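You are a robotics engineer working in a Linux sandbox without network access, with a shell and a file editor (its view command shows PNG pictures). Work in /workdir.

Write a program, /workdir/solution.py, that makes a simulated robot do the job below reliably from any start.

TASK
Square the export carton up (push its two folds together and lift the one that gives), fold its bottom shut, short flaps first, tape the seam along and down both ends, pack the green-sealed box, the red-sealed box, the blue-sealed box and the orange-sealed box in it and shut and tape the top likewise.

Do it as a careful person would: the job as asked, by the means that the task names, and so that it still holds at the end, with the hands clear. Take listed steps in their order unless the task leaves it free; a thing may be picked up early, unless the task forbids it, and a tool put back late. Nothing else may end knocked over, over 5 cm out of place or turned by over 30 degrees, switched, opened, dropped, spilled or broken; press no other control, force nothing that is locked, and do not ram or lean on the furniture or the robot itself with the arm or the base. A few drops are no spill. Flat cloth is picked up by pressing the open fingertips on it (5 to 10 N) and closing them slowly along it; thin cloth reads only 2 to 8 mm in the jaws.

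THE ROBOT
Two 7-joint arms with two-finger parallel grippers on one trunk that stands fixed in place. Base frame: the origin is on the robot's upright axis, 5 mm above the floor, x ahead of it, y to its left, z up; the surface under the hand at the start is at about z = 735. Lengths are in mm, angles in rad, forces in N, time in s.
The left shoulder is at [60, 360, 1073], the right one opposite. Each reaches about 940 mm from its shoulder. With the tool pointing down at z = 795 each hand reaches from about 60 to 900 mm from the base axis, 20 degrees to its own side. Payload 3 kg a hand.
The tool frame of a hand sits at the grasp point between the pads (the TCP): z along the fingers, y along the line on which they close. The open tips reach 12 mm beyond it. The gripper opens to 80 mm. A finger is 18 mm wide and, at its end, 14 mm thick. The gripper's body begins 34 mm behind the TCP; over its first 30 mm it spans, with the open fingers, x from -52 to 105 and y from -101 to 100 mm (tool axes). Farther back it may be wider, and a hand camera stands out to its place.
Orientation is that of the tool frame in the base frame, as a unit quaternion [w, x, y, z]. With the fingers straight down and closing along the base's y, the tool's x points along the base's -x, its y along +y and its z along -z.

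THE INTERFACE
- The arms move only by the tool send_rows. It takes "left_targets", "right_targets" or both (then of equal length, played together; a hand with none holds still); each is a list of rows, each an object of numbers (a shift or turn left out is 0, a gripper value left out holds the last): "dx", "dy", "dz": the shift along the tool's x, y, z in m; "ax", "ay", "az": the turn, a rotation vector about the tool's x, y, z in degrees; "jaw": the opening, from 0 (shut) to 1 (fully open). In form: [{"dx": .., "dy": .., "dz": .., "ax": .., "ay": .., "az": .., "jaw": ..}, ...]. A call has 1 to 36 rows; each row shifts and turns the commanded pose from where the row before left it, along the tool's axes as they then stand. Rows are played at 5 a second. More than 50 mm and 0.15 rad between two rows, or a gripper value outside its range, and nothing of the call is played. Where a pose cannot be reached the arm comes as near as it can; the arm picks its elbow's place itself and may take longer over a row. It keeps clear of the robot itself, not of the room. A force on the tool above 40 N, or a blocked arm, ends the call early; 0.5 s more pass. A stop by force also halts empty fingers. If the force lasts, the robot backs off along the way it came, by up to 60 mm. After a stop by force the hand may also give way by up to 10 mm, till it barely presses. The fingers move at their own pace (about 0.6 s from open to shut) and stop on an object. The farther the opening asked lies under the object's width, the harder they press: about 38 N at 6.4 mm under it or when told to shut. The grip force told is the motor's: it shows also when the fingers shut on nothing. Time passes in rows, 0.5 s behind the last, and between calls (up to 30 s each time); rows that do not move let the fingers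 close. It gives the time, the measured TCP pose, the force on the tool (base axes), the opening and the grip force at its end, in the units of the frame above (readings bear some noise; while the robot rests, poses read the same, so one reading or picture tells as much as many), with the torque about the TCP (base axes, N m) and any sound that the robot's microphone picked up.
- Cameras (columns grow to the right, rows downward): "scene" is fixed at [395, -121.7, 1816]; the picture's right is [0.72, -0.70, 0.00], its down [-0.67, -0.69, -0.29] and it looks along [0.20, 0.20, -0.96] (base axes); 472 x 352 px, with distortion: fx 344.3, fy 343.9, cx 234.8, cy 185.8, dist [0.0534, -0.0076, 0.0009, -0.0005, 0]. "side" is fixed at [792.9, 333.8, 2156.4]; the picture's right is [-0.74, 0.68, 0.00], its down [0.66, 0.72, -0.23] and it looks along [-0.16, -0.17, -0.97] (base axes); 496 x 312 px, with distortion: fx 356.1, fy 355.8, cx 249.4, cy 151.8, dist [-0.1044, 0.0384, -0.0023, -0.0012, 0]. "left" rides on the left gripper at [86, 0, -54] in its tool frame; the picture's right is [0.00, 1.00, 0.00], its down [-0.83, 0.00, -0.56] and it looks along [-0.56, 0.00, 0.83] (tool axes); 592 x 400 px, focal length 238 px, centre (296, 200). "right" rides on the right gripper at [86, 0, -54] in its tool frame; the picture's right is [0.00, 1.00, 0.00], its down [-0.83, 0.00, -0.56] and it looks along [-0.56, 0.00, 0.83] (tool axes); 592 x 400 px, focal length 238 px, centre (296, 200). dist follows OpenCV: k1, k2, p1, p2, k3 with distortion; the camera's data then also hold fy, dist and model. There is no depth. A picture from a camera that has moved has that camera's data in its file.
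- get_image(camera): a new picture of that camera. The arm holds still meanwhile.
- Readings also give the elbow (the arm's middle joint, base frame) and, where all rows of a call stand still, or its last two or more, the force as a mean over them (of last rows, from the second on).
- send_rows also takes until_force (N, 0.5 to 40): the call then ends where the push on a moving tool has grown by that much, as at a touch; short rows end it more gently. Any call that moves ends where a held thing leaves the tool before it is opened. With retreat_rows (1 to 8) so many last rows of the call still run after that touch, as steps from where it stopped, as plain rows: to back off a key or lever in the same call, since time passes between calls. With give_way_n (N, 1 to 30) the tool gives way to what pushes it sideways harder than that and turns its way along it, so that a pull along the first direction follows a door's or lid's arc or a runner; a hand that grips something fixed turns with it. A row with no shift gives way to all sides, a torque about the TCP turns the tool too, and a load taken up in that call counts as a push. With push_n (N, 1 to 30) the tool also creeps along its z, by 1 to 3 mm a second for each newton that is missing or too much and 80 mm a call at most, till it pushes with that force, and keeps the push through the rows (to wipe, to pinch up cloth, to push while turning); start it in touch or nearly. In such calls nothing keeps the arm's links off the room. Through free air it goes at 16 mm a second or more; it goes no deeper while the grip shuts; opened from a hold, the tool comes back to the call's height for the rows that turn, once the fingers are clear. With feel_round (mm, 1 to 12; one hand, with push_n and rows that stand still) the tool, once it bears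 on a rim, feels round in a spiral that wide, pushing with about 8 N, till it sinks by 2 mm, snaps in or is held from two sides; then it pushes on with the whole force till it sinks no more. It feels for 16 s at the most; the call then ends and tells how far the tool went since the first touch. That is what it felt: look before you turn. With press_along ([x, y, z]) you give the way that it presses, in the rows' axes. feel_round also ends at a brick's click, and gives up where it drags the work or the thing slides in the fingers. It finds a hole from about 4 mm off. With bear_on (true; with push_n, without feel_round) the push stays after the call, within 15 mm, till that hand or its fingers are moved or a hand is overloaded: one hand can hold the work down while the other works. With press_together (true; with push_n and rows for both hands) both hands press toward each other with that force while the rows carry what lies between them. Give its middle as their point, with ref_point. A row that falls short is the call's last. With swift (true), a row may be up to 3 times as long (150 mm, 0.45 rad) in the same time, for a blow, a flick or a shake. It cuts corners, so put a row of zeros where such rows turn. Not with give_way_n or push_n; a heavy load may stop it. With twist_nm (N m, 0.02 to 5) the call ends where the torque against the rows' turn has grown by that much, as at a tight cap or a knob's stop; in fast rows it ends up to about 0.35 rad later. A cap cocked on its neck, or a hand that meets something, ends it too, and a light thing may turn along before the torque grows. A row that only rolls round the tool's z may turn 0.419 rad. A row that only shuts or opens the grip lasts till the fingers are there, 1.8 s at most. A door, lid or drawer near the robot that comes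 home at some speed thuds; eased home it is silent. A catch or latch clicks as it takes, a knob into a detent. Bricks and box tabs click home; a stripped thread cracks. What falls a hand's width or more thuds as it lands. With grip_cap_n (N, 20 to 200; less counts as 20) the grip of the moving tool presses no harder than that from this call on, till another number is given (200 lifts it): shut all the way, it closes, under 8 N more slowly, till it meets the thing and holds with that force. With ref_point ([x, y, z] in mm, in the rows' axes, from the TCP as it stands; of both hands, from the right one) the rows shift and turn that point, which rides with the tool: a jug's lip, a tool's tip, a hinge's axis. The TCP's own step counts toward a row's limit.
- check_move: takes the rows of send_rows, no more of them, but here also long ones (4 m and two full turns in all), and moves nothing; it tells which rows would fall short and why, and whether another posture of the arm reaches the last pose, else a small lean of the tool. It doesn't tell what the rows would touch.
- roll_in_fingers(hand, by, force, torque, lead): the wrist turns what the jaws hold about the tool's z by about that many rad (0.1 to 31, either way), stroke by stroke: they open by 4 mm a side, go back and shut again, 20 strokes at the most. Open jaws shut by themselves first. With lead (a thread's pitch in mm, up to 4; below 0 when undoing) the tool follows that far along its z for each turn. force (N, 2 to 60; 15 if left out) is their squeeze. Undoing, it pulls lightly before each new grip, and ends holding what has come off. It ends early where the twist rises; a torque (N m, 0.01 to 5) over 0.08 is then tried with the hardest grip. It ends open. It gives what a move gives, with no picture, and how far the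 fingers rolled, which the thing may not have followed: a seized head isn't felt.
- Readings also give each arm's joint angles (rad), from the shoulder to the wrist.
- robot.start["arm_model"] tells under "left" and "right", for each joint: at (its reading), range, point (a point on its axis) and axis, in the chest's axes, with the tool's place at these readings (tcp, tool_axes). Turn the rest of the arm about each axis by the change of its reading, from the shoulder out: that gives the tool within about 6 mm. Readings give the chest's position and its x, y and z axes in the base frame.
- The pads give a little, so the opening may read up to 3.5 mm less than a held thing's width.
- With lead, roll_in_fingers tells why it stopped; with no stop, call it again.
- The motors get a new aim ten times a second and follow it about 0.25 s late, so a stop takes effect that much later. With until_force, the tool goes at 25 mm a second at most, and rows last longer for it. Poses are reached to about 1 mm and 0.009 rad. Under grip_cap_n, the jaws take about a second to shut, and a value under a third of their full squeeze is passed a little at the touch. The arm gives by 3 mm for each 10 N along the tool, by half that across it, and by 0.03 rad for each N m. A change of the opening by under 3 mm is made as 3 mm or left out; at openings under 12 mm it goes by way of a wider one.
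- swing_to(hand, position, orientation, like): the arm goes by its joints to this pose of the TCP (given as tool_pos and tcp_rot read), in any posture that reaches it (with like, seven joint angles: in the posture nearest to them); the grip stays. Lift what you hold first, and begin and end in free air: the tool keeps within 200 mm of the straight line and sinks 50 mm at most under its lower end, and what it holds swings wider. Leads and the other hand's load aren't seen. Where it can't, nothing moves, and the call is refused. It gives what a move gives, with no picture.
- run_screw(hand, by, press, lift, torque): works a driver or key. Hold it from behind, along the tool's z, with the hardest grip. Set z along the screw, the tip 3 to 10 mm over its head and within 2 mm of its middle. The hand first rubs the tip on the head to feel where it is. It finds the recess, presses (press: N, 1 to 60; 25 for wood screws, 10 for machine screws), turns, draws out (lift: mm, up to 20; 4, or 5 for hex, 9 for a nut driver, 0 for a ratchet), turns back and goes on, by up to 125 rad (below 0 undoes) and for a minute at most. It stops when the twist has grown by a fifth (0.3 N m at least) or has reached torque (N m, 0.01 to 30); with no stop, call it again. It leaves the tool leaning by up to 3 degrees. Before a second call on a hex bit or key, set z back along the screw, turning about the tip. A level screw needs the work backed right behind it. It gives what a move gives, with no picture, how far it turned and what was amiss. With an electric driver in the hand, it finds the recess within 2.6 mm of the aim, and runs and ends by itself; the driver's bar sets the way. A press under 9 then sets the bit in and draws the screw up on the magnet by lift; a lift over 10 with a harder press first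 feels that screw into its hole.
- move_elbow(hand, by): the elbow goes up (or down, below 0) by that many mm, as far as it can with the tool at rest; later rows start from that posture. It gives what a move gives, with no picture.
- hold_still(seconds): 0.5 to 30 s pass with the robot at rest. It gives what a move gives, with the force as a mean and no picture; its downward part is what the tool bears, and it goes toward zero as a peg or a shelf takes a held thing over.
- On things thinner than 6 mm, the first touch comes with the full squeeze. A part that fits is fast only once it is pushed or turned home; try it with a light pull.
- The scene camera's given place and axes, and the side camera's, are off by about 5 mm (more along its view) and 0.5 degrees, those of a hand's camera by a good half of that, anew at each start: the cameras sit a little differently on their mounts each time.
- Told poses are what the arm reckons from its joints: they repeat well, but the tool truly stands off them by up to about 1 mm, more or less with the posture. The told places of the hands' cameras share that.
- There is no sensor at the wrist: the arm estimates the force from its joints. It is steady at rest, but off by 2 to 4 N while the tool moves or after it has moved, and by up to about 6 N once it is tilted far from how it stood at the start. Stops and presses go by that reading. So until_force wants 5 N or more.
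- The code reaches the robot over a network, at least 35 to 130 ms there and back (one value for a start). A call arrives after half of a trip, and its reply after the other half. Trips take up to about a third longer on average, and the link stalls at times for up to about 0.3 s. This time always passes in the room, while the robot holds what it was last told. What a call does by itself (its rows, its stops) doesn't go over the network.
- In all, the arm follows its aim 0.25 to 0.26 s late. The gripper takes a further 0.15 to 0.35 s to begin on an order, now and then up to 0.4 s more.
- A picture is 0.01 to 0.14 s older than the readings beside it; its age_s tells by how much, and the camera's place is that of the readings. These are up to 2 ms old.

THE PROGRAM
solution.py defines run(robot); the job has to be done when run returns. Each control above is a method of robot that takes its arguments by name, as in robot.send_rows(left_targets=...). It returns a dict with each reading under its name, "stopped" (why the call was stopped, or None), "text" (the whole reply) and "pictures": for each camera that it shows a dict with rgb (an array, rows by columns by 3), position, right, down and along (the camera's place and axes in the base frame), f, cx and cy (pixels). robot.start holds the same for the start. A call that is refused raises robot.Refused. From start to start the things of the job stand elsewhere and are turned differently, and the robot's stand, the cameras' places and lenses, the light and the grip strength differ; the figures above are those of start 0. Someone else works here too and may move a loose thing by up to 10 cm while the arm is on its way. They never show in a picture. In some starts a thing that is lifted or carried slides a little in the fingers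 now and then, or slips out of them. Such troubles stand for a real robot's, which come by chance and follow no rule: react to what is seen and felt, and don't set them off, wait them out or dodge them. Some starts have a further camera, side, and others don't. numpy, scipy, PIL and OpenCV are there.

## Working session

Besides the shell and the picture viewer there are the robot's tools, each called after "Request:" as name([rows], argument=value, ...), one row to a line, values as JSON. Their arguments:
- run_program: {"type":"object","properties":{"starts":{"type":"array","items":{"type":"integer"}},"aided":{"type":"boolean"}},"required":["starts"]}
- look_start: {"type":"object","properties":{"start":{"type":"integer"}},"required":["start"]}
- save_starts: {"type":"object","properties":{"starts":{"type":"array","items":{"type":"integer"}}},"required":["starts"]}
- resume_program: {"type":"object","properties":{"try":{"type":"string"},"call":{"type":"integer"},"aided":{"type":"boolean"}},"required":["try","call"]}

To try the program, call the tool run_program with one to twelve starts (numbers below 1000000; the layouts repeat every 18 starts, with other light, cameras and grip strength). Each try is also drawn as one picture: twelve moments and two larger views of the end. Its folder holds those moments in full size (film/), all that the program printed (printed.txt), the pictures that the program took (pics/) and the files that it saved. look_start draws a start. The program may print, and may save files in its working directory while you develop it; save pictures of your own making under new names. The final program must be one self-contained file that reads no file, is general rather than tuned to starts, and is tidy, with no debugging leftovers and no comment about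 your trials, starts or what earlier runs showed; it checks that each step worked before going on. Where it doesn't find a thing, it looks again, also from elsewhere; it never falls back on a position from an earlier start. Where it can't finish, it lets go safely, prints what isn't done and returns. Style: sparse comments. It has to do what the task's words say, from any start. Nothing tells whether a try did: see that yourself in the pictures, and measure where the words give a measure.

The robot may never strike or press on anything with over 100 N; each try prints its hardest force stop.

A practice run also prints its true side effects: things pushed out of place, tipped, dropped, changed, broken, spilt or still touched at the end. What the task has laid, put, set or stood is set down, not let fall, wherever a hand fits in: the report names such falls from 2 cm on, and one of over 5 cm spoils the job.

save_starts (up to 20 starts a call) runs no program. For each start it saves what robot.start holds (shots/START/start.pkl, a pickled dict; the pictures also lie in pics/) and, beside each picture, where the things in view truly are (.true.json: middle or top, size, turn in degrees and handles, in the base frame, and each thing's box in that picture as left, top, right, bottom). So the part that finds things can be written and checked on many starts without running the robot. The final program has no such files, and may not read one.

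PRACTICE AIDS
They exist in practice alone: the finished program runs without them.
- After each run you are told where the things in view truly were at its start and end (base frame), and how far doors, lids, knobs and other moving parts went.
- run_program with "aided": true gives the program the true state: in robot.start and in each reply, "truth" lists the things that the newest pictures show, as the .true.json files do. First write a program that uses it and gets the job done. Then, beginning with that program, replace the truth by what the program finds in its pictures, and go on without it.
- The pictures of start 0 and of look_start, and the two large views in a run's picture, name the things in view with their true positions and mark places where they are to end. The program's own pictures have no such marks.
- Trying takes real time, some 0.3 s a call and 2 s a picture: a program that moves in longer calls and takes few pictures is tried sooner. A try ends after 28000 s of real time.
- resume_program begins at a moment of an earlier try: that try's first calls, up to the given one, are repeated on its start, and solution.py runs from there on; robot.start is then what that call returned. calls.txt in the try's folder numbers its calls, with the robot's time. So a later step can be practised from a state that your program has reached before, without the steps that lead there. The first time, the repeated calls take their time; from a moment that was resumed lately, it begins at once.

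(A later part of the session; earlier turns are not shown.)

Request:
run_program(starts=[201,206])

```text
start 201: the program ran to its end; ended at 1068 s after 518 calls; force stops 0; side effects: none; picture: runs/136_start201/film.png
truly, at the start (base frame, mm): green-sealed box middle [678.0, -236.0, 813.0], turned -39.0 degrees; export carton inside top [626.0, 270.0, 824.0], turned -102.0 degrees; red-sealed box middle [716.0, -192.0, 813.0], turned -39.0 degrees; blue-sealed box middle [751.0, -146.0, 813.0], turned -39.0 degrees; orange-sealed box middle [789.0, -102.0, 813.0], turned -39.0 degrees; export carton left bottom flap middle [593.0, 308.0, 754.0], turned to 0.0 degrees (shut 90.0, open 0.0); export carton front bottom flap middle [583.0, 279.0, 747.0], turned to 0.0 degrees (shut 90.0, open 0.0); export carton left wall middle [700.0, 285.0, 754.0], turned to 2.0 degrees (shut 90.0, open 0.0); export carton back bottom flap middle [551.0, 133.0, 756.0], turned to 0.0 degrees (shut 90.0, open 0.0); red tape gun middle [629.0, 495.0, 774.0], turned 15.0 degrees; export carton right bottom flap middle [548.0, 103.0, 750.0], turned to -0.0 degrees (shut 90.0, open 0.0); export carton back wall middle [662.0, 109.0, 756.0], turned to 178.0 degrees (shut 90.0, open 0.0); export carton left top flap middle [808.0, 261.0, 754.0], turned to 0.0 degrees (shut 90.0, open 0.0); export carton right wall middle [656.0, 79.0, 750.0], turned to 2.0 degrees (shut 90.0, open 0.0); export carton front top flap middle [805.0, 231.0, 747.0], turned to 0.0 degrees (shut 90.0, open 0.0); export carton back top flap middle [774.0, 85.0, 756.0], turned to 0.0 degrees (shut 90.0, open 0.0)
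truly, at the end (base frame, mm): export carton middle [495.0, -50.0, 823.0], turned 170.0 degrees; green-sealed box middle [521.0, 83.0, 816.0], turned -10.0 degrees; export carton inside top [509.0, 25.0, 753.0], turned 170.0 degrees; red-sealed box middle [517.0, 58.0, 816.0], turned -10.0 degrees; blue-sealed box middle [513.0, 33.0, 816.0], turned -9.0 degrees; orange-sealed box middle [505.0, -11.0, 816.0], turned -9.0 degrees; export carton back top flap middle [513.0, 64.0, 898.0], turned to 90.1 degrees (shut 90.0, open 0.0); export carton front top flap middle [502.0, -13.0, 898.0], turned to 90.2 degrees (shut 90.0, open 0.0); export carton left top flap middle [575.0, 13.0, 895.0], turned to 89.9 degrees (shut 90.0, open 0.0); export carton right top flap middle [440.0, 38.0, 895.0], turned to 89.9 degrees (shut 90.0, open 0.0); export carton back wall middle [520.0, 101.0, 823.0], turned to 91.0 degrees (shut 90.0, open 0.0); export carton left wall middle [613.0, 7.0, 823.0], turned to 89.0 degrees (shut 90.0, open 0.0); export carton right wall middle [402.0, 44.0, 823.0], turned to 89.0 degrees (shut 90.0, open 0.0); export carton back bottom flap middle [513.0, 64.0, 747.0], turned to 90.0 degrees (shut 90.0, open 0.0); export carton front bottom flap middle [502.0, -13.0, 747.0], turned to 90.0 degrees (shut 90.0, open 0.0); export carton left bottom flap middle [575.0, 13.0, 751.0], turned to 89.7 degrees (shut 90.0, open 0.0)
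truly, parts that move: export carton left bottom flap turns from 90 (shut) to 0 (open) degrees: 0 at the start, 0 to 141 on the way, 89.7 at the end; export carton front bottom flap turns from 90 (shut) to 0 (open) degrees: 0 at the start, -90.6 to 90.3 on the way, 90 at the end; export carton left wall turns from 90 (shut) to 0 (open) degrees: 2 at the start, 2 to 135 on the way, 89 at the end; export carton back bottom flap turns from 90 (shut) to 0 (open) degrees: 0 at the start, -91.8 to 90.3 on the way, 90 at the end; export carton right bottom flap turns from 90 (shut) to 0 (open) degrees: -0 at the start, -0 to 144.1 on the way, 89.8 at the end; export carton back wall turns from 90 (shut) to 0 (open) degrees: 178 at the start, 45 to 178 on the way, 91 at the end; export carton left top flap turns from 90 (shut) to 0 (open) degrees: 0 at the start, 0 to 94.1 on the way, 89.9 at the end; export carton right wall turns from 90 (shut) to 0 (open) degrees: 2 at the start, 2 to 89.2 on the way, 89 at the end
The carton is packed and taped.

start 206: the program ran to its end; ended at 1082 s after 536 calls; force stops 0; side effects: none; picture: runs/136_start206/film.png
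truly, at the start (base frame, mm): green-sealed box middle [700.0, -84.0, 814.0], turned 167.0 degrees; export carton inside top [590.0, 283.0, 825.0], turned -116.0 degrees; red-sealed box middle [684.0, -140.0, 814.0], turned 167.0 degrees; blue-sealed box middle [673.0, -197.0, 814.0], turned 167.0 degrees; orange-sealed box middle [658.0, -253.0, 814.0], turned 167.0 degrees; export carton back bottom flap middle [485.0, 168.0, 758.0], turned to 0.0 degrees (shut 90.0, open 0.0); ribbed foam stand middle [680.0, -169.0, 764.0], turned 167.0 degrees; export carton right bottom flap middle [476.0, 139.0, 751.0], turned to -0.0 degrees (shut 90.0, open 0.0); export carton front bottom flap middle [550.0, 303.0, 749.0], turned to 0.0 degrees (shut 90.0, open 0.0); export carton left bottom flap middle [567.0, 328.0, 755.0], turned to 0.0 degrees (shut 90.0, open 0.0); export carton back wall middle [588.0, 118.0, 758.0], turned to 178.0 degrees (shut 90.0, open 0.0); export carton right wall middle [575.0, 91.0, 751.0], turned to 2.0 degrees (shut 90.0, open 0.0); export carton left wall middle [666.0, 280.0, 755.0], turned to 2.0 degrees (shut 90.0, open 0.0)
truly, at the end (base frame, mm): export carton middle [447.0, 4.0, 824.0], turned 156.0 degrees; green-sealed box middle [505.0, 126.0, 817.0], turned 156.0 degrees; export carton inside top [477.0, 74.0, 755.0], turned 156.0 degrees; red-sealed box middle [497.0, 102.0, 817.0], turned 156.0 degrees; blue-sealed box middle [484.0, 80.0, 817.0], turned 156.0 degrees; orange-sealed box middle [466.0, 38.0, 817.0], turned 156.0 degrees; export carton front top flap middle [462.0, 39.0, 900.0], turned to 90.2 degrees (shut 90.0, open 0.0); export carton back top flap middle [492.0, 110.0, 900.0], turned to 90.2 degrees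 (shut 90.0, open 0.0); export carton left top flap middle [540.0, 47.0, 896.0], turned to 89.9 degrees (shut 90.0, open 0.0); export carton right top flap middle [414.0, 102.0, 896.0], turned to 89.9 degrees (shut 90.0, open 0.0); export carton back wall middle [508.0, 145.0, 824.0], turned to 90.4 degrees (shut 90.0, open 0.0); export carton left wall middle [575.0, 32.0, 824.0], turned to 89.6 degrees (shut 90.0, open 0.0); export carton right wall middle [379.0, 118.0, 824.0], turned to 89.6 degrees (shut 90.0, open 0.0); export carton front bottom flap middle [462.0, 39.0, 749.0], turned to 90.0 degrees (shut 90.0, open 0.0); export carton back bottom flap middle [492.0, 110.0, 749.0], turned to 90.0 degrees (shut 90.0, open 0.0); export carton left bottom flap middle [540.0, 47.0, 752.0], turned to 89.7 degrees (shut 90.0, open 0.0)
truly, parts that move: export carton back bottom flap turns from 90 (shut) to 0 (open) degrees: 0 at the start, -91.2 to 90.3 on the way, 90 at the end; export carton right bottom flap turns from 90 (shut) to 0 (open) degrees: -0 at the start, -0 to 140.6 on the way, 89.7 at the end; export carton front bottom flap turns from 90 (shut) to 0 (open) degrees: 0 at the start, -90.4 to 90.3 on the way, 90 at the end; export carton left bottom flap turns from 90 (shut) to 0 (open) degrees: 0 at the start, 0 to 139.4 on the way, 89.7 at the end; export carton back wall turns from 90 (shut) to 0 (open) degrees: 178 at the start, 45 to 178 on the way, 90.4 at the end; export carton right wall turns from 90 (shut) to 0 (open) degrees: 2 at the start, 2 to 135 on the way, 89.6 at the end; export carton left wall turns from 90 (shut) to 0 (open) degrees: 2 at the start, 2 to 135 on the way, 89.6 at the end; export carton back top flap turns from 90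 (shut) to 0 (open) degrees: 0 at the start, -90.8 to 90.3 on the way, 90.2 at the end
Trying to find the carton: the views of the flat carton disagree
The carton is packed and taped.
```

View /workdir/runs/136_start206/film.png

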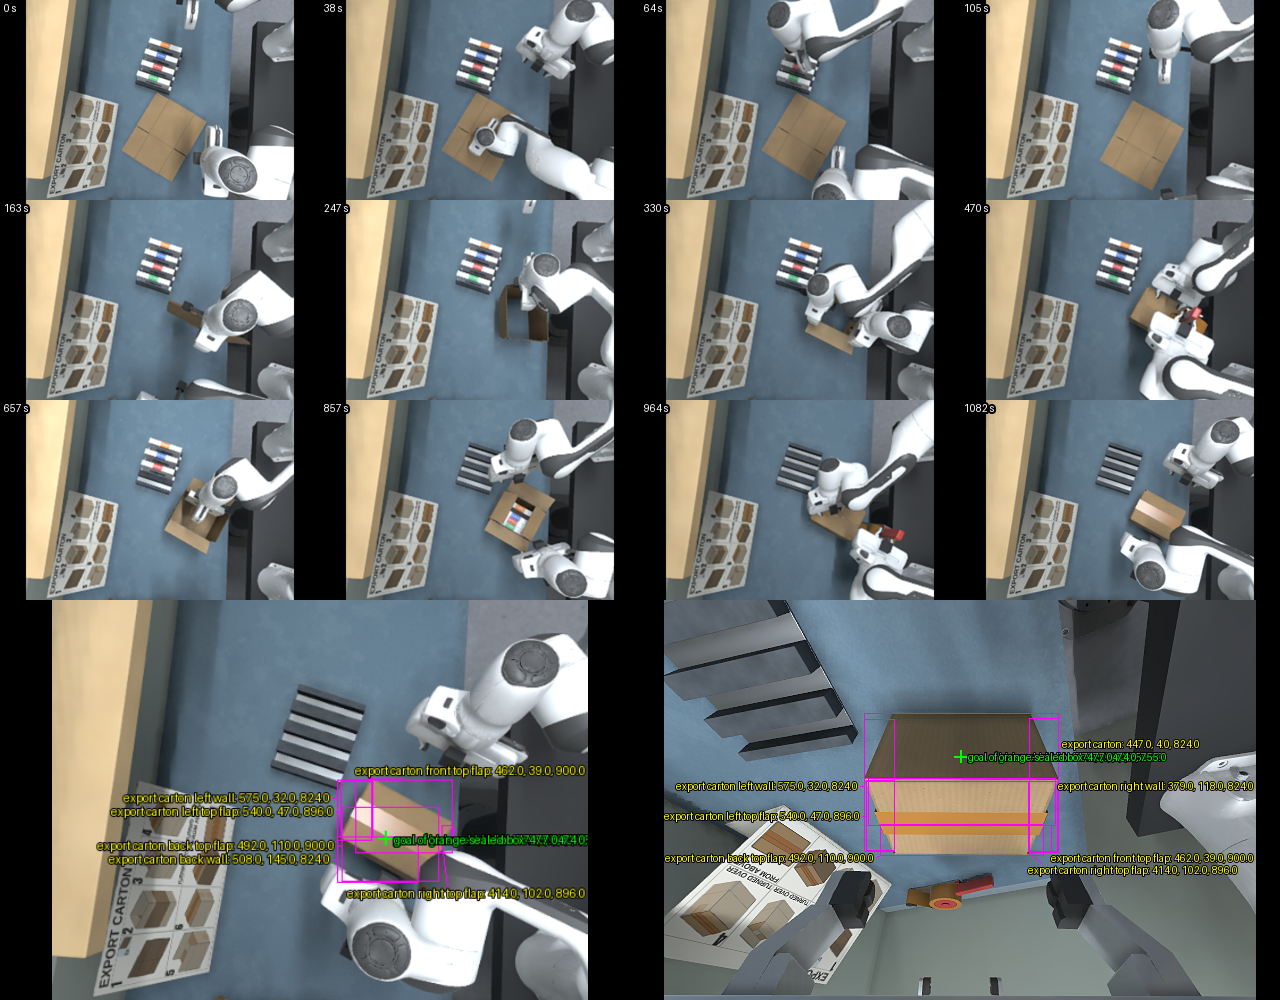

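```bash
cd /workdir && ls runs/136_start206/film; sed -n 405,615p src/g_job.py
```

```text
00_0s.png
01_38s.png
02_64s.png
03_105s.png
04_163s.png
05_247s.png
06_330s.png
07_470s.png
08_657s.png
09_857s.png
10_964s.png
11_1082s.png
    def roller(self, x, z, steep, y=0):
        return rolling(vec(x, y, self.rim + BOARD + z), steep, on_gun(*self.gun_slide))

    def gun_aloft(self):
        return Site(self.gun[0] - 60, self.gun[1] - 90, 30, self.table).pose(raised(on_gun(), 280))

    def hover_over_gun(self, droop=0, height=100):
        pose = Site(*self.gun, self.table).pose(raised(on_gun(droop), height))
        joints, spare = self.hands.models["left"].posture(pose, GUN_WRIST)
        self.hands.swing("left", pose, GUN_WRIST if spare > 0 and abs(joints[2]) < 1.25 else None)

    def see_gun_slide(self):
        """How far the gun has drooped and slid in the fingers."""
        place, turn = self.hands.pose("left")
        *slide, match = find_gun_slide(self.shots("left")[0], lambda p: place + (p - GUN_GRIP) @ on_gun()[1] @ turn.T)
        return vec(*slide) if match > 0.6 else vec(50, 0)

    def reach_for_gun(self):
        self.close_in(self.over_gun, self.see_gun)
        self.hover_over_gun()

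    def grip_gun(self, lie=FACE_UP):
        hands, rest, hold = self.hands, Site(*self.gun, self.table), on_fallen_gun(lie)
        hands.move(rest, left=raised(hold, 55) + (50,), step=20)
        hands.move(rest, left=hold, step=10)
        self.gun_taken = True
        require(abs(hands.grip("left", 200) - 22) < 3, "the gun's handle is not in the fingers")
        self.gun_seat = self.see_gun_slide()
        hands.move(rest, left=raised(hold, 100), step=15)

    def take_gun(self):
        self.close_in(self.hover_over_gun, self.see_gun)
        self.gun_home = self.gun_home if self.tries else self.gun
        self.grip_gun()
        self.check_gun()

    def check_gun(self):
        self.gun_slide = self.see_gun_slide() - self.gun_seat
        require(abs(self.gun_slide).max() < 15, "the gun slid too far in the fingers")

    def put_gun_back(self):
        hands, home = self.hands, Site(*self.gun_home, self.table)
        self.gun = self.gun_home
        if np.linalg.norm(home.local(hands.aim["left"][0])) > 180:
            hands.swing("left", self.gun_aloft())
        self.hover_over_gun(np.clip(self.see_gun_slide()[0] - 15, 0, 20))
        hands.move(home, left=raised(on_gun(), -1), step=5, until_force=20)
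        hands.release("left", 50)
        hands.move(home, left=raised(on_gun(), 100) + (80,), step=20)
        require(self.see_gun() < 50, "the gun did not stay where it was put")
        self.gun_taken = False
        hands.swing("left", self.gun_aloft())

    def see_fallen_gun(self):
        """How the gun lies, and whether that is sure. If it is not found, the next look goes elsewhere."""
        for _ in range(3):
            point, shots = vec(*self.gun[:2], self.table + 170), []
            for aside in min(70, self.room.within(self.room.wall, point) - 170) - vec(0, 140):
                self.view_from_above("left", point + aside * Y)
                shots += self.shots("left")
                shots[-1].leave_out(carton_model(self.lie, self.table)(self.carton))
            lie, self.gun, likeness = find_fallen_gun(shots, self.gun, self.table)
            if likeness < 0.25:
                self.gun = self.site.world(rot(Z, next(self.bearings)) @ X * 260) * FLAT
            elif likeness > 0.65 or np.linalg.norm((self.gun - point)[:2]) < 60:
                return lie, likeness > 0.55
        raise Trouble("the tape gun is not in view")

    def drag_gun(self, lie, shift):
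        """Press the fingertips on the roll and draw it along; a gun on edge topples that way."""
        hands, top = self.hands, Site(*self.gun).world(fallen(GUN_ROLL, lie)) * FLAT + 55 * Z
        start = self.bench.pose(poking(self.room, hands.models["left"], [top + 70 * Z, top, top + shift]))
        hands.travel(Site(), self.table + 340, left=raised(start, 60))
        hands.move(left=start, step=12)
        require(self.feel_down("left", 85), "the fingertips did not meet the gun")
        pressing = hands.aim["left"][0] - 3 * Z
        hands.move(left=[(pressing, start[1]), (pressing + shift, start[1])], step=8)
        self.gun = self.gun + shift

    def stand_gun_on_its_roll(self):
        hands, spot = self.hands, Site(*rolling_over_place(self.room, self.hands.models), self.table)
        hands.swing("left", spot.pose(raised(gun_on_its_roll(), 220)))
        hands.move(spot, left=raised(gun_on_its_roll(), 30), step=20)
        self.feel_down("left", 35, 6)
        hands.release("left", 80)
        hands.move(left=withdrawn(hands.aim["left"], 70), step=8)
        self.gun = spot.origin * FLAT

    def recover_gun(self):
        """Bring a gun that has slipped out of the fingers back to its place, face up."""
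        self.inspect()
        self.park_right()
        self.room.blocks[:-1] = [(self.site, (-110, -80, 0), (110, 80, self.rim + 50))]
        for _ in range(10):
            lie, sure = self.see_fallen_gun()
            if sure and lie == FACE_UP and np.linalg.norm((self.gun - self.gun_home) * vec(1, 1, 2)) < 30:
                self.gun_taken = False
                return
            may_stay = sure and np.linalg.norm(self.gun - self.gun_tried) > 30
            shift = gun_shift(self.room, self.hands.models, self.gun, lie, 0 if may_stay else 80)
            if shift.any():
                self.drag_gun(lie, shift)
            elif lie in ON_EDGE:
                self.drag_gun(lie, rot(Z, self.gun[2]) @ Y * 90 * sin(lie[0]))
            else:
                self.gun_tried = self.gun
                self.hover_over_gun(height=300)
                self.grip_gun(lie)
                self.hands.rise(self.table + 340, step=20)
                (self.put_gun_back if lie == FACE_UP else self.stand_gun_on_its_roll)()
        raise Trouble("the tape gun could not be laid back")

    def roll(self, *track, step=3):
        """Take the roller through places (x, z, steep) in the plane of the seam."""
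        self.move(left=[self.roller(*place) for place in track], step=step, turn=2)

    def stick(self, place, inward):
        """Roll to the place; dab it harder and harder unless the tape is heard to unroll."""
        dabs = [(place - 6 * inward, place + depth * inward, place - 6 * inward) for depth in range(6, 17, 2)]
        for track in [(place,)] + dabs:
            self.roll(*track, step=3 if len(track) == 1 else 45)
            heard, self.hands.heard = self.hands.heard, ""
            require("snap" not in heard, "the tape tore")
            if "rip" in heard:
                return True
        return False

    def tape_wall(self, start, depths, steep):
        def twist():
            return self.hands.read("left", "torque") @ self.site.axes[:, 1]

        self.roll((start, depths[0], steep))
        end, free = np.sign(start), twist()
        for x in start - end * np.arange(1.5, 15, 1.5):
            self.roll((x, depths[0], steep))
            if end * (free - twist()) > 0.25:
                break
        for z in depths:
            require(self.stick(vec(x, z, steep), -end * X), "the tape does not stick to the carton's end")
            self.roll((x, z, steep))

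    def tape_seam(self, places, z, free):
        """Keep up the roller's push along the seam, and give the height at which it ends."""
        stuck = [True]
        for x in places:
            stuck.append(self.stick(vec(x, z, np.interp(x, (-96, -55, 96), (95, 86, 56))), vec(0, -0.4, 0)))
            require(any(stuck[-2:]), "the tape does not stick to the seam")
            z += np.clip(0.3 * (self.hands.read("left", "force")[2] - free - 7.5), -1.2, 1.2)
        return z

    def draw_gun_off(self):
        place, turn = self.hands.aim["left"]
        if abs(self.site.local(place)[1]) < 80 and turn[2, 2] > -0.5:
            off = 5 * np.sign(self.site.local(place)[0])
            self.hands.move(left=[(place + self.site.axes @ shift, turn) for shift in ((off, 20, 10), (off, 120, 45))], step=12)
            self.move(left=self.roller(100, 50, 90, 130), step=15)

    def lay_tape(self):
        """Roll the tape up the near end, along the seam and down the far end, and tip the gun onto its blade there."""
        hands, places = self.hands, np.linspace(-96, 96, 12)

        def holder(x, y, z):
            return holding_down(vec(x, y, self.rim + BOARD + z), *((-90, 45) if y else (-45, 30)))

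        self.close_in(lambda: self.move(right=station(-Y, self.rim)), lambda: self.see_carton("right"))
        self.move(right=holder(40, 0, 80))
        self.move(right=holder(40, 0, -9), step=8)
        self.set_folds(90, 90)
        self.take_gun()
        hands.swing("left", self.gun_aloft())
        hands.swing("left", self.site.pose(self.roller(-135, 60, 90, 125)))
        self.check_gun()
        self.move(left=[self.roller(-135, 20, 90, 110), self.roller(-132, -20, 92, 60), self.roller(-128, -56, 95)], step=15)
        hands.heard = ""
        self.tape_wall(-124, (-56, -32, -12), 95)
        self.roll((-119, 6, 95), (-112, 13, 95), (-101, 13, 95))
        free = hands.read("left", "force")[2]
        z = self.tape_seam(places[:3], 6, free)
        self.move(right=[holder(40, 0, 40), holder(0, -62, 25)], step=15)
        self.move(right=holder(0, -62, -9), step=5)
        self.tape_seam(places[3:], z, free)
        self.roll((102, 13, 56), (114, 13, 56), (124, 5, 56), (129, -8, 48))
        self.tape_wall(129, (-12, -32, -52), 40)
        self.roll((122, -52, 50), (118, -52, 63))
        self.tape_laid = True
        self.draw_gun_off()

    def tape(self):
        if self.gun_taken:
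            self.recover_gun()
        if not self.tape_laid:
            self.bring_to_work()
            self.reach_for_gun()
            self.lay_tape()
            self.put_gun_back()
        self.tape_laid = False
        self.check_tape()

    def check_tape(self):
        self.inspect()
        self.hands.travel(self.site, self.rim + 130, **both(lambda side: over_end(self.rim, side)))
        shots = self.shots()
        self.stations()
        seam = grid(np.linspace(-88, 88, 6), (0,), (self.rim + BOARD,))
        require(np.max([tape_tint(shot, self.site, seam) for shot in shots], axis=0).min() > 0.15, "the seam is not taped over")
        for shot, side in zip(shots, SIDES.values()):
            end = grid((-side * (LENGTH / 2 + BOARD),), (0,), self.rim - vec(15, 38))
            require(tape_tint(shot, self.site, end).min() > 0.06, "the tape does not run down both ends")

    # turning over and packing
```

Request:
run_program(starts=[207,208,209,210,211,212,213,214,215,216,217,218])

```text
start 207: the program ran to its end; ended at 1498 s after 779 calls; force stops 0; side effects: none; picture: runs/137_start207/film.png
truly, at the start (base frame, mm): green-sealed box middle [757.0, -89.0, 812.0], turned -164.0 degrees; export carton inside top [470.0, 300.0, 824.0], turned -124.0 degrees; red-sealed box middle [770.0, -145.0, 812.0], turned -164.0 degrees; blue-sealed box middle [788.0, -200.0, 812.0], turned -164.0 degrees; orange-sealed box middle [802.0, -257.0, 812.0], turned -164.0 degrees; export carton left top flap middle [636.0, 225.0, 753.0], turned to 0.0 degrees (shut 90.0, open 0.0); export carton left wall middle [545.0, 286.0, 753.0], turned to 2.0 degrees (shut 90.0, open 0.0); export carton front top flap middle [622.0, 198.0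, 747.0], turned to 0.0 degrees (shut 90.0, open 0.0); export carton left bottom flap middle [453.0, 347.0, 753.0], turned to 0.0 degrees (shut 90.0, open 0.0); ribbed foam stand middle [780.0, -172.0, 762.0], turned -164.0 degrees; export carton back top flap middle [539.0, 73.0, 756.0], turned to 0.0 degrees (shut 90.0, open 0.0); export carton back wall middle [444.0, 137.0, 756.0], turned to 178.0 degrees (shut 90.0, open 0.0); export carton front bottom flap middle [433.0, 324.0, 747.0], turned to 0.0 degrees (shut 90.0, open 0.0)
truly, at the end (base frame, mm): export carton middle [449.0, 7.0, 823.0], turned 157.0 degrees; green-sealed box middle [508.0, 129.0, 816.0], turned -23.0 degrees; export carton inside top [479.0, 78.0, 753.0], turned 157.0 degrees; red-sealed box middle [496.0, 107.0, 816.0], turned -23.0 degrees; blue-sealed box middle [485.0, 85.0, 816.0], turned -23.0 degrees; orange-sealed box middle [468.0, 42.0, 816.0], turned -23.0 degrees; export carton back top flap middle [493.0, 114.0, 898.0], turned to 90.2 degrees (shut 90.0, open 0.0); export carton front top flap middle [464.0, 42.0, 898.0], turned to 90.2 degrees (shut 90.0, open 0.0); export carton right top flap middle [416.0, 105.0, 894.0], turned to 89.9 degrees (shut 90.0, open 0.0); export carton left top flap middle [542.0, 51.0, 894.0], turned to 89.9 degrees (shut 90.0, open 0.0); export carton back wall middle [508.0, 149.0, 823.0], turned to 90.8 degrees (shut 90.0, open 0.0); export carton right wall middle [380.0, 120.0, 823.0], turned to 89.2 degrees (shut 90.0, open 0.0); export carton left wall middle [577.0, 36.0, 823.0], turned to 89.2 degrees (shut 90.0, open 0.0); export carton back bottom flap middle [493.0, 114.0, 747.0], turned to 90.0 degrees (shut 90.0, open 0.0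); export carton front bottom flap middle [464.0, 42.0, 747.0], turned to 90.0 degrees (shut 90.0, open 0.0); export carton left bottom flap middle [542.0, 51.0, 751.0], turned to 89.7 degrees (shut 90.0, open 0.0)
truly, parts that move: export carton left top flap turns from 90 (shut) to 0 (open) degrees: 0 at the start, 0 to 94.2 on the way, 89.9 at the end; export carton left wall turns from 90 (shut) to 0 (open) degrees: 2 at the start, 2 to 135 on the way, 89.2 at the end; export carton front top flap turns from 90 (shut) to 0 (open) degrees: 0 at the start, -91 to 90.3 on the way, 90.2 at the end; export carton left bottom flap turns from 90 (shut) to 0 (open) degrees: 0 at the start, 0 to 141.3 on the way, 89.7 at the end; export carton back top flap turns from 90 (shut) to 0 (open) degrees: 0 at the start, -91.7 to 90.3 on the way, 90.2 at the end; export carton back wall turns from 90 (shut) to 0 (open) degrees: 178 at the start, 45 to 178 on the way, 90.8 at the end; export carton front bottom flap turns from 90 (shut) to 0 (open) degrees: 0 at the start, -90.8 to 90.3 on the way, 90 at the end; export carton back bottom flap turns from 90 (shut) to 0 (open) degrees: 0 at the start, -91.5 to 90.3 on the way, 90 at the end
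Trying to tape the bottom: the tape tore
Trying to tape the bottom: stopped (left hand): the held thing left the tool; the commanded pose is now the measured one
Trying to pack the green-sealed box: stopped in row 6 (right hand): the held thing left the tool; the commanded pose is now the measured one
Trying to tape the top: stopped in row 6 (left hand): the held thing left the tool; the commanded pose is now the measured one
Trying to tape the top: the tape does not stick to the carton's end
The carton is packed and taped.

start 208: the program ran to its end; ended at 1052 s after 511 calls; force stops 0; side effects: none; picture: runs/137_start208/film.png
truly, at the start (base frame, mm): green-sealed box middle [745.0, -106.0, 817.0], turned -148.0 degrees; export carton inside top [679.0, 229.0, 828.0], turned -149.0 degrees; red-sealed box middle [774.0, -157.0, 817.0], turned -148.0 degrees; blue-sealed box middle [807.0, -205.0, 817.0], turned -148.0 degrees; orange-sealed box middle [836.0, -255.0, 817.0], turned -148.0 degrees; export carton left bottom flap middle [684.0, 279.0, 758.0], turned to 0.0 degrees (shut 90.0, open 0.0); export carton front bottom flap middle [656.0, 267.0, 751.0], turned to 0.0 degrees (shut 90.0, open 0.0); export carton back bottom flap middle [527.0, 190.0, 761.0], turned to 0.0 degrees (shut 90.0, open 0.0); export carton left wall middle [740.0, 184.0, 758.0], turned to 2.0 degrees (shut 90.0, open 0.0); export carton back wall middle [586.0, 92.0, 761.0], turned to 178.0 degrees (shut 90.0, open 0.0); export carton right bottom flap middle [503.0, 171.0, 754.0], turned to -0.0 degrees (shut 90.0, open 0.0); export carton right wall middle [560.0, 76.0, 754.0], turned to 2.0 degrees (shut 90.0, open 0.0); export carton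 left top flap middle [797.0, 90.0, 758.0], turned to 0.0 degrees (shut 90.0, open 0.0); export carton front top flap middle [773.0, 71.0, 751.0], turned to 0.0 degrees (shut 90.0, open 0.0); export carton back top flap middle [644.0, -6.0, 761.0], turned to 0.0 degrees (shut 90.0, open 0.0); export carton right top flap middle [616.0, -18.0, 754.0], turned to -0.0 degrees (shut 90.0, open 0.0)
truly, at the end (base frame, mm): export carton middle [510.0, 12.0, 827.0], turned 168.0 degrees; green-sealed box middle [541.0, 145.0, 820.0], turned -12.0 degrees; red-sealed box middle [536.0, 120.0, 820.0], turned -12.0 degrees; blue-sealed box middle [534.0, 95.0, 820.0], turned 168.0 degrees; orange-sealed box middle [519.0, 49.0, 820.0], turned -13.0 degrees; export carton back top flap middle [533.0, 126.0, 903.0], turned to 90.2 degrees (shut 90.0, open 0.0); export carton front top flap middle [518.0, 50.0, 903.0], turned to 90.2 degrees (shut 90.0, open 0.0); export carton left top flap middle [592.0, 74.0, 899.0], turned to 89.9 degrees (shut 90.0, open 0.0); export carton right top flap middle [458.0, 102.0, 899.0], turned to 89.9 degrees (shut 90.0, open 0.0); export carton back wall middle [541.0, 163.0, 827.0], turned to 90.3 degrees (shut 90.0, open 0.0); export carton left wall middle [630.0, 66.0, 827.0], turned to 89.7 degrees (shut 90.0, open 0.0); export carton right wall middle [421.0, 109.0, 827.0], turned to 89.7 degrees (shut 90.0, open 0.0); export carton back bottom flap middle [533.0, 126.0, 751.0], turned to 90.0 degrees (shut 90.0, open 0.0); export carton front bottom flap middle [518.0, 50.0, 751.0], turned to 90.0 degrees (shut 90.0, open 0.0); export carton left bottom flap middle [592.0, 74.0, 755.0], turned to 89.7 degrees (shut 90.0, open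 0.0); ribbed foam stand middle [791.0, -180.0, 767.0], turned -148.0 degrees
truly, parts that move: export carton left bottom flap turns from 90 (shut) to 0 (open) degrees: 0 at the start, 0 to 141.2 on the way, 89.7 at the end; export carton front bottom flap turns from 90 (shut) to 0 (open) degrees: 0 at the start, -91.6 to 90.3 on the way, 90 at the end; export carton back bottom flap turns from 90 (shut) to 0 (open) degrees: 0 at the start, -91 to 90.3 on the way, 90 at the end; export carton left wall turns from 90 (shut) to 0 (open) degrees: 2 at the start, 2 to 135 on the way, 89.7 at the end; export carton back wall turns from 90 (shut) to 0 (open) degrees: 178 at the start, 45 to 178 on the way, 90.3 at the end; export carton right bottom flap turns from 90 (shut) to 0 (open) degrees: -0 at the start, -0.1 to 140.2 on the way, 89.8 at the end; export carton right wall turns from 90 (shut) to 0 (open) degrees: 2 at the start, 2 to 89.8 on the way, 89.7 at the end; export carton left top flap turns from 90 (shut) to 0 (open) degrees: 0 at the start, 0 to 94.4 on the way, 89.9 at the end
The carton is packed and taped.

start 209: the program ran to its end; ended at 1216 s after 584 calls; force stops 0; side effects: none; picture: runs/137_start209/film.png
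truly, at the start (base frame, mm): green-sealed box middle [574.0, -50.0, 801.0], turned -149.0 degrees; export carton inside top [523.0, 294.0, 813.0], turned -87.0 degrees; red-sealed box middle [602.0, -100.0, 801.0], turned -149.0 degrees; blue-sealed box middle [634.0, -149.0, 801.0], turned -149.0 degrees; orange-sealed box middle [662.0, -200.0, 801.0], turned -149.0 degrees; export carton left wall middle [591.0, 327.0, 742.0], turned to 2.0 degrees (shut 90.0, open 0.0); export carton left top flap middle [701.0, 332.0, 742.0], turned to 0.0 degrees (shut 90.0, open 0.0); export carton front top flap middle [706.0, 302.0, 736.0], turned to 0.0 degrees (shut 90.0, open 0.0); export carton left bottom flap middle [481.0, 322.0, 742.0], turned to 0.0 degrees (shut 90.0, open 0.0); export carton front bottom flap middle [479.0, 291.0, 736.0], turned to 0.0 degrees (shut 90.0, open 0.0); export carton back wall middle [600.0, 147.0, 745.0], turned to 178.0 degrees (shut 90.0, open 0.0); export carton back top flap middle [714.0, 153.0, 745.0], turned to 0.0 degrees (shut 90.0, open 0.0); export carton right wall middle [601.0, 117.0, 739.0], turned to 2.0 degrees (shut 90.0, open 0.0); export carton back bottom flap middle [486.0, 142.0, 745.0], turned to 0.0 degrees (shut 90.0, open 0.0); ribbed foam stand middle [619.0, -124.0, 751.0], turned -149.0 degrees; export carton right bottom flap middle [491.0, 112.0, 739.0], turned to -0.0 degrees (shut 90.0, open 0.0)
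truly, at the end (base frame, mm): export carton middle [473.0, 101.0, 812.0], turned 164.0 degrees; green-sealed box middle [513.0, 229.0, 805.0], turned -17.0 degrees; export carton inside top [494.0, 175.0, 742.0], turned 164.0 degrees; red-sealed box middle [504.0, 206.0, 805.0], turned -17.0 degrees; blue-sealed box middle [499.0, 182.0, 805.0], turned -17.0 degrees; orange-sealed box middle [485.0, 135.0, 805.0], turned -17.0 degrees; export carton front top flap middle [483.0, 138.0, 887.0], turned to 90.3 degrees (shut 90.0, open 0.0); export carton back top flap middle [502.0, 213.0, 887.0], turned to 90.2 degrees (shut 90.0, open 0.0); export carton right top flap middle [427.0, 195.0, 883.0], turned to 89.9 degrees (shut 90.0, open 0.0); export carton left top flap middle [559.0, 156.0, 883.0], turned to 89.9 degrees (shut 90.0, open 0.0); export carton back wall middle [513.0, 250.0, 812.0], turned to 91.1 degrees (shut 90.0, open 0.0); export carton right wall middle [390.0, 205.0, 812.0], turned to 88.9 degrees (shut 90.0, open 0.0); export carton left wall middle [595.0, 146.0, 812.0], turned to 88.9 degrees (shut 90.0, open 0.0); export carton front bottom flap middle [483.0, 138.0, 736.0], turned to 90.0 degrees (shut 90.0, open 0.0); export carton back bottom flap middle [502.0, 213.0, 736.0], turned to 90.0 degrees (shut 90.0, open 0.0); export carton left bottom flap middle [559.0, 156.0, 740.0], turned to 89.7 degrees (shut 90.0, open 0.0)
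truly, parts that move: export carton left wall turns from 90 (shut) to 0 (open) degrees: 2 at the start, 2 to 135 on the way, 88.9 at the end; export carton left top flap turns from 90 (shut) to 0 (open) degrees: 0 at the start, 0 to 94.9 on the way, 89.9 at the end; export carton front top flap turns from 90 (shut) to 0 (open) degrees: 0 at the start, -91.5 to 90.3 on the way, 90.3 at the end; export carton left bottom flap turns from 90 (shut) to 0 (open) degrees: 0 at the start, 0 to 140.8 on the way, 89.7 at the end; export carton front bottom flap turns from 90 (shut) to 0 (open) degrees: 0 at the start, -91.7 to 90.3 on the way, 90 at the end; export carton back wall turns from 90 (shut) to 0 (open) degrees: 178 at the start, 45 to 178 on the way, 91.1 at the end; export carton back top flap turns from 90 (shut) to 0 (open) degrees: 0 at the start, -91.1 to 90.3 on the way, 90.2 at the end; export carton right wall turns from 90 (shut) to 0 (open) degrees: 2 at the start, 2 to 135 on the way, 88.9 at the end
Trying to pack the blue-sealed box: stopped in row 6 (right hand): the held thing left the tool; the commanded pose is now the measured one
Trying to tape the top: stopped in row 5 (left hand): the held thing left the tool; the commanded pose is now the measured one
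The carton is packed and taped.

start 210: the program ran to its end; ended at 1103 s after 526 calls; force stops 0; side effects: none; picture: runs/137_start210/film.png
truly, at the start (base frame, mm): green-sealed box middle [792.0, -320.0, 815.0], turned 12.0 degrees; export carton inside top [545.0, 275.0, 826.0], turned -164.0 degrees; red-sealed box middle [782.0, -263.0, 815.0], turned 12.0 degrees; blue-sealed box middle [768.0, -207.0, 815.0], turned 12.0 degrees; orange-sealed box middle [758.0, -149.0, 815.0], turned 12.0 degrees; export carton left wall middle [593.0, 216.0, 756.0], turned to 2.0 degrees (shut 90.0, open 0.0); export carton left top flap middle [623.0, 110.0, 756.0], turned to 0.0 degrees (shut 90.0, open 0.0); export carton front top flap middle [595.0, 98.0, 750.0], turned to 0.0 degrees (shut 90.0, open 0.0); export carton left bottom flap middle [563.0, 322.0, 756.0], turned to 0.0 degrees (shut 90.0, open 0.0); carton leaflet middle [943.0, 178.0, 880.0], turned -88.0 degrees; export carton front bottom flap middle [533.0, 317.0, 750.0], turned to 0.0 degrees (shut 90.0, open 0.0); export carton back wall middle [419.0, 167.0, 759.0], turned to 178.0 degrees (shut 90.0, open 0.0); red tape gun middle [664.0, 477.0, 777.0], turned 7.0 degrees; export carton back top flap middle [451.0, 57.0, 759.0], turned to 0.0 degrees (shut 90.0, open 0.0)
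truly, at the end (base frame, mm): export carton middle [414.0, -28.0, 825.0], turned 152.0 degrees; green-sealed box middle [480.0, 92.0, 818.0], turned 152.0 degrees; export carton inside top [450.0, 40.0, 756.0], turned 152.0 degrees; red-sealed box middle [470.0, 69.0, 818.0], turned 152.0 degrees; blue-sealed box middle [456.0, 48.0, 818.0], turned 152.0 degrees; orange-sealed box middle [435.0, 5.0, 818.0], turned 152.0 degrees; export carton front top flap middle [432.0, 6.0, 901.0], turned to 90.3 degrees (shut 90.0, open 0.0); export carton back top flap middle [466.0, 75.0, 901.0], turned to 90.2 degrees (shut 90.0, open 0.0); export carton right top flap middle [388.0, 73.0, 897.0], turned to 90.0 degrees (shut 90.0, open 0.0); export carton left top flap middle [510.0, 8.0, 897.0], turned to 90.0 degrees (shut 90.0, open 0.0); export carton back wall middle [484.0, 109.0, 825.0], turned to 90.8 degrees (shut 90.0, open 0.0); export carton right wall middle [354.0, 90.0, 825.0], turned to 89.2 degrees (shut 90.0, open 0.0); export carton left wall middle [544.0, -9.0, 825.0], turned to 89.2 degrees (shut 90.0, open 0.0); export carton front bottom flap middle [432.0, 6.0, 750.0], turned to 90.0 degrees (shut 90.0, open 0.0); export carton back bottom flap middle [466.0, 75.0, 750.0], turned to 90.0 degrees (shut 90.0, open 0.0); export carton left bottom flap middle [510.0, 8.0, 753.0], turned to 89.7 degrees (shut 90.0, open 0.0)
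truly, parts that move: export carton left wall turns from 90 (shut) to 0 (open) degrees: 2 at the start, 2 to 135 on the way, 89.2 at the end; export carton left top flap turns from 90 (shut) to 0 (open) degrees: 0 at the start, 0 to 95 on the way, 90 at the end; export carton front top flap turns from 90 (shut) to 0 (open) degrees: 0 at the start, -91.1 to 90.3 on the way, 90.3 at the end; export carton left bottom flap turns from 90 (shut) to 0 (open) degrees: 0 at the start, 0 to 140 on the way, 89.7 at the end; export carton front bottom flap turns from 90 (shut) to 0 (open) degrees: 0 at the start, -91.7 to 90.3 on the way, 90 at the end; export carton back wall turns from 90 (shut) to 0 (open) degrees: 178 at the start, 45 to 178 on the way, 90.8 at the end; export carton back top flap turns from 90 (shut) to 0 (open) degrees: 0 at the start, -91.7 to 90.3 on the way, 90.2 at the end; export carton back bottom flap turns from 90 (shut) to 0 (open) degrees: 0 at the start, -91.7 to 90.3 on the way, 90 at the end
The carton is packed and taped.

start 211: the program ran to its end; ended at 1054 s after 516 calls; force stops 0; side effects: none; picture: runs/137_start211/film.png
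truly, at the start (base frame, mm): green-sealed box middle [616.0, -224.0, 815.0], turned 15.0 degrees; export carton inside top [741.0, 217.0, 827.0], turned 178.0 degrees; red-sealed box middle [603.0, -168.0, 815.0], turned 15.0 degrees; blue-sealed box middle [586.0, -112.0, 815.0], turned 15.0 degrees; orange-sealed box middle [573.0, -56.0, 815.0], turned 15.0 degrees; ribbed foam stand middle [594.0, -140.0, 765.0], turned 15.0 degrees; export carton back bottom flap middle [593.0, 266.0, 759.0], turned to 0.0 degrees (shut 90.0, open 0.0); export carton back wall middle [589.0, 152.0, 759.0], turned to 178.0 degrees (shut 90.0, open 0.0); export carton right wall middle [559.0, 153.0, 752.0], turned to 2.0 degrees (shut 90.0, open 0.0); export carton back top flap middle [586.0, 38.0, 759.0], turned to 0.0 degrees (shut 90.0, open 0.0); export carton front bottom flap middle [743.0, 261.0, 750.0], turned to 0.0 degrees (shut 90.0, open 0.0); export carton right top flap middle [556.0, 43.0, 752.0], turned to -0.0 degrees (shut 90.0, open 0.0); export carton left bottom flap middle [773.0, 256.0, 756.0], turned to 0.0 degrees (shut 90.0, open 0.0); export carton left wall middle [769.0, 146.0, 756.0], turned to 2.0 degrees (shut 90.0, open 0.0); export carton front top flap middle [736.0, 34.0, 750.0], turned to 0.0 degrees (shut 90.0, open 0.0); export carton left top flap middle [766.0, 37.0, 756.0], turned to 0.0 degrees (shut 90.0, open 0.0)
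truly, at the end (base frame, mm): export carton middle [461.0, 118.0, 825.0], turned 158.0 degrees; green-sealed box middle [514.0, 243.0, 819.0], turned 158.0 degrees; red-sealed box middle [503.0, 221.0, 819.0], turned 158.0 degrees; blue-sealed box middle [494.0, 197.0, 819.0], turned 158.0 degrees; orange-sealed box middle [478.0, 154.0, 819.0], turned -21.0 degrees; export carton front top flap middle [475.0, 154.0, 901.0], turned to 90.2 degrees (shut 90.0, open 0.0); export carton back top flap middle [503.0, 226.0, 901.0], turned to 90.1 degrees (shut 90.0, open 0.0); export carton right top flap middle [425.0, 215.0, 897.0], turned to 89.9 degrees (shut 90.0, open 0.0); export carton left top flap middle [553.0, 164.0, 897.0], turned to 89.9 degrees (shut 90.0, open 0.0); export carton back wall middle [517.0, 261.0, 825.0], turned to 90.4 degrees (shut 90.0, open 0.0); export carton right wall middle [390.0, 229.0, 825.0], turned to 89.6 degrees (shut 90.0, open 0.0); export carton left wall middle [589.0, 150.0, 825.0], turned to 89.6 degrees (shut 90.0, open 0.0); export carton front bottom flap middle [475.0, 154.0, 750.0], turned to 90.0 degrees (shut 90.0, open 0.0); export carton back bottom flap middle [503.0, 226.0, 750.0], turned to 90.0 degrees (shut 90.0, open 0.0); export carton left bottom flap middle [553.0, 164.0, 754.0], turned to 89.7 degrees (shut 90.0, open 0.0); ribbed foam stand middle [594.0, -140.0, 765.0], turned 15.0 degrees
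truly, parts that move: export carton back bottom flap turns from 90 (shut) to 0 (open) degrees: 0 at the start, -91.8 to 90.3 on the way, 90 at the end; export carton back wall turns from 90 (shut) to 0 (open) degrees: 178 at the start, 45 to 178 on the way, 90.4 at the end; export carton right wall turns from 90 (shut) to 0 (open) degrees: 2 at the start, 2 to 89.8 on the way, 89.6 at the end; export carton back top flap turns from 90 (shut) to 0 (open) degrees: 0 at the start, -91.3 to 90.3 on the way, 90.1 at the end; export carton front bottom flap turns from 90 (shut) to 0 (open) degrees: 0 at the start, -91.1 to 90.3 on the way, 90 at the end; export carton right top flap turns from 90 (shut) to 0 (open) degrees: -0 at the start, -0 to 94.9 on the way, 89.9 at the end; export carton left bottom flap turns from 90 (shut) to 0 (open) degrees: 0 at the start, 0 to 141.8 on the way, 89.7 at the end; export carton left wall turns from 90 (shut) to 0 (open) degrees: 2 at the start, 2 to 135 on the way, 89.6 at the end
The carton is packed and taped.

start 212: the program ran to its end; ended at 1039 s after 516 calls; force stops 0; side effects: none; picture: runs/137_start212/film.png
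truly, at the start (base frame, mm): green-sealed box middle [693.0, -316.0, 811.0], turned -9.0 degrees; export carton inside top [608.0, 159.0, 822.0], turned -160.0 degrees; red-sealed box middle [705.0, -259.0, 811.0], turned -9.0 degrees; blue-sealed box middle [713.0, -201.0, 811.0], turned -9.0 degrees; orange-sealed box middle [724.0, -144.0, 811.0], turned -9.0 degrees; export carton left wall middle [660.0, 104.0, 752.0], turned to 2.0 degrees (shut 90.0, open 0.0); export carton left bottom flap middle [623.0, 207.0, 752.0], turned to 0.0 degrees (shut 90.0, open 0.0); export carton front bottom flap middle [593.0, 201.0, 746.0], turned to 0.0 degrees (shut 90.0, open 0.0); export carton back wall middle [490.0, 43.0, 755.0], turned to 178.0 degrees (shut 90.0, open 0.0); export carton right top flap middle [498.0, -70.0, 748.0], turned to -0.0 degrees (shut 90.0, open 0.0); export carton back top flap middle [528.0, -64.0, 755.0], turned to 0.0 degrees (shut 90.0, open 0.0); export carton left top flap middle [696.0, 0.0, 752.0], turned to 0.0 degrees (shut 90.0, open 0.0); export carton back bottom flap middle [452.0, 151.0, 755.0], turned to 0.0 degrees (shut 90.0, open 0.0); ribbed foam stand middle [708.0, -230.0, 761.0], turned -9.0 degrees; export carton front top flap middle [669.0, -14.0, 746.0], turned to 0.0 degrees (shut 90.0, open 0.0); export carton right wall middle [461.0, 33.0, 748.0], turned to 2.0 degrees (shut 90.0, open 0.0)
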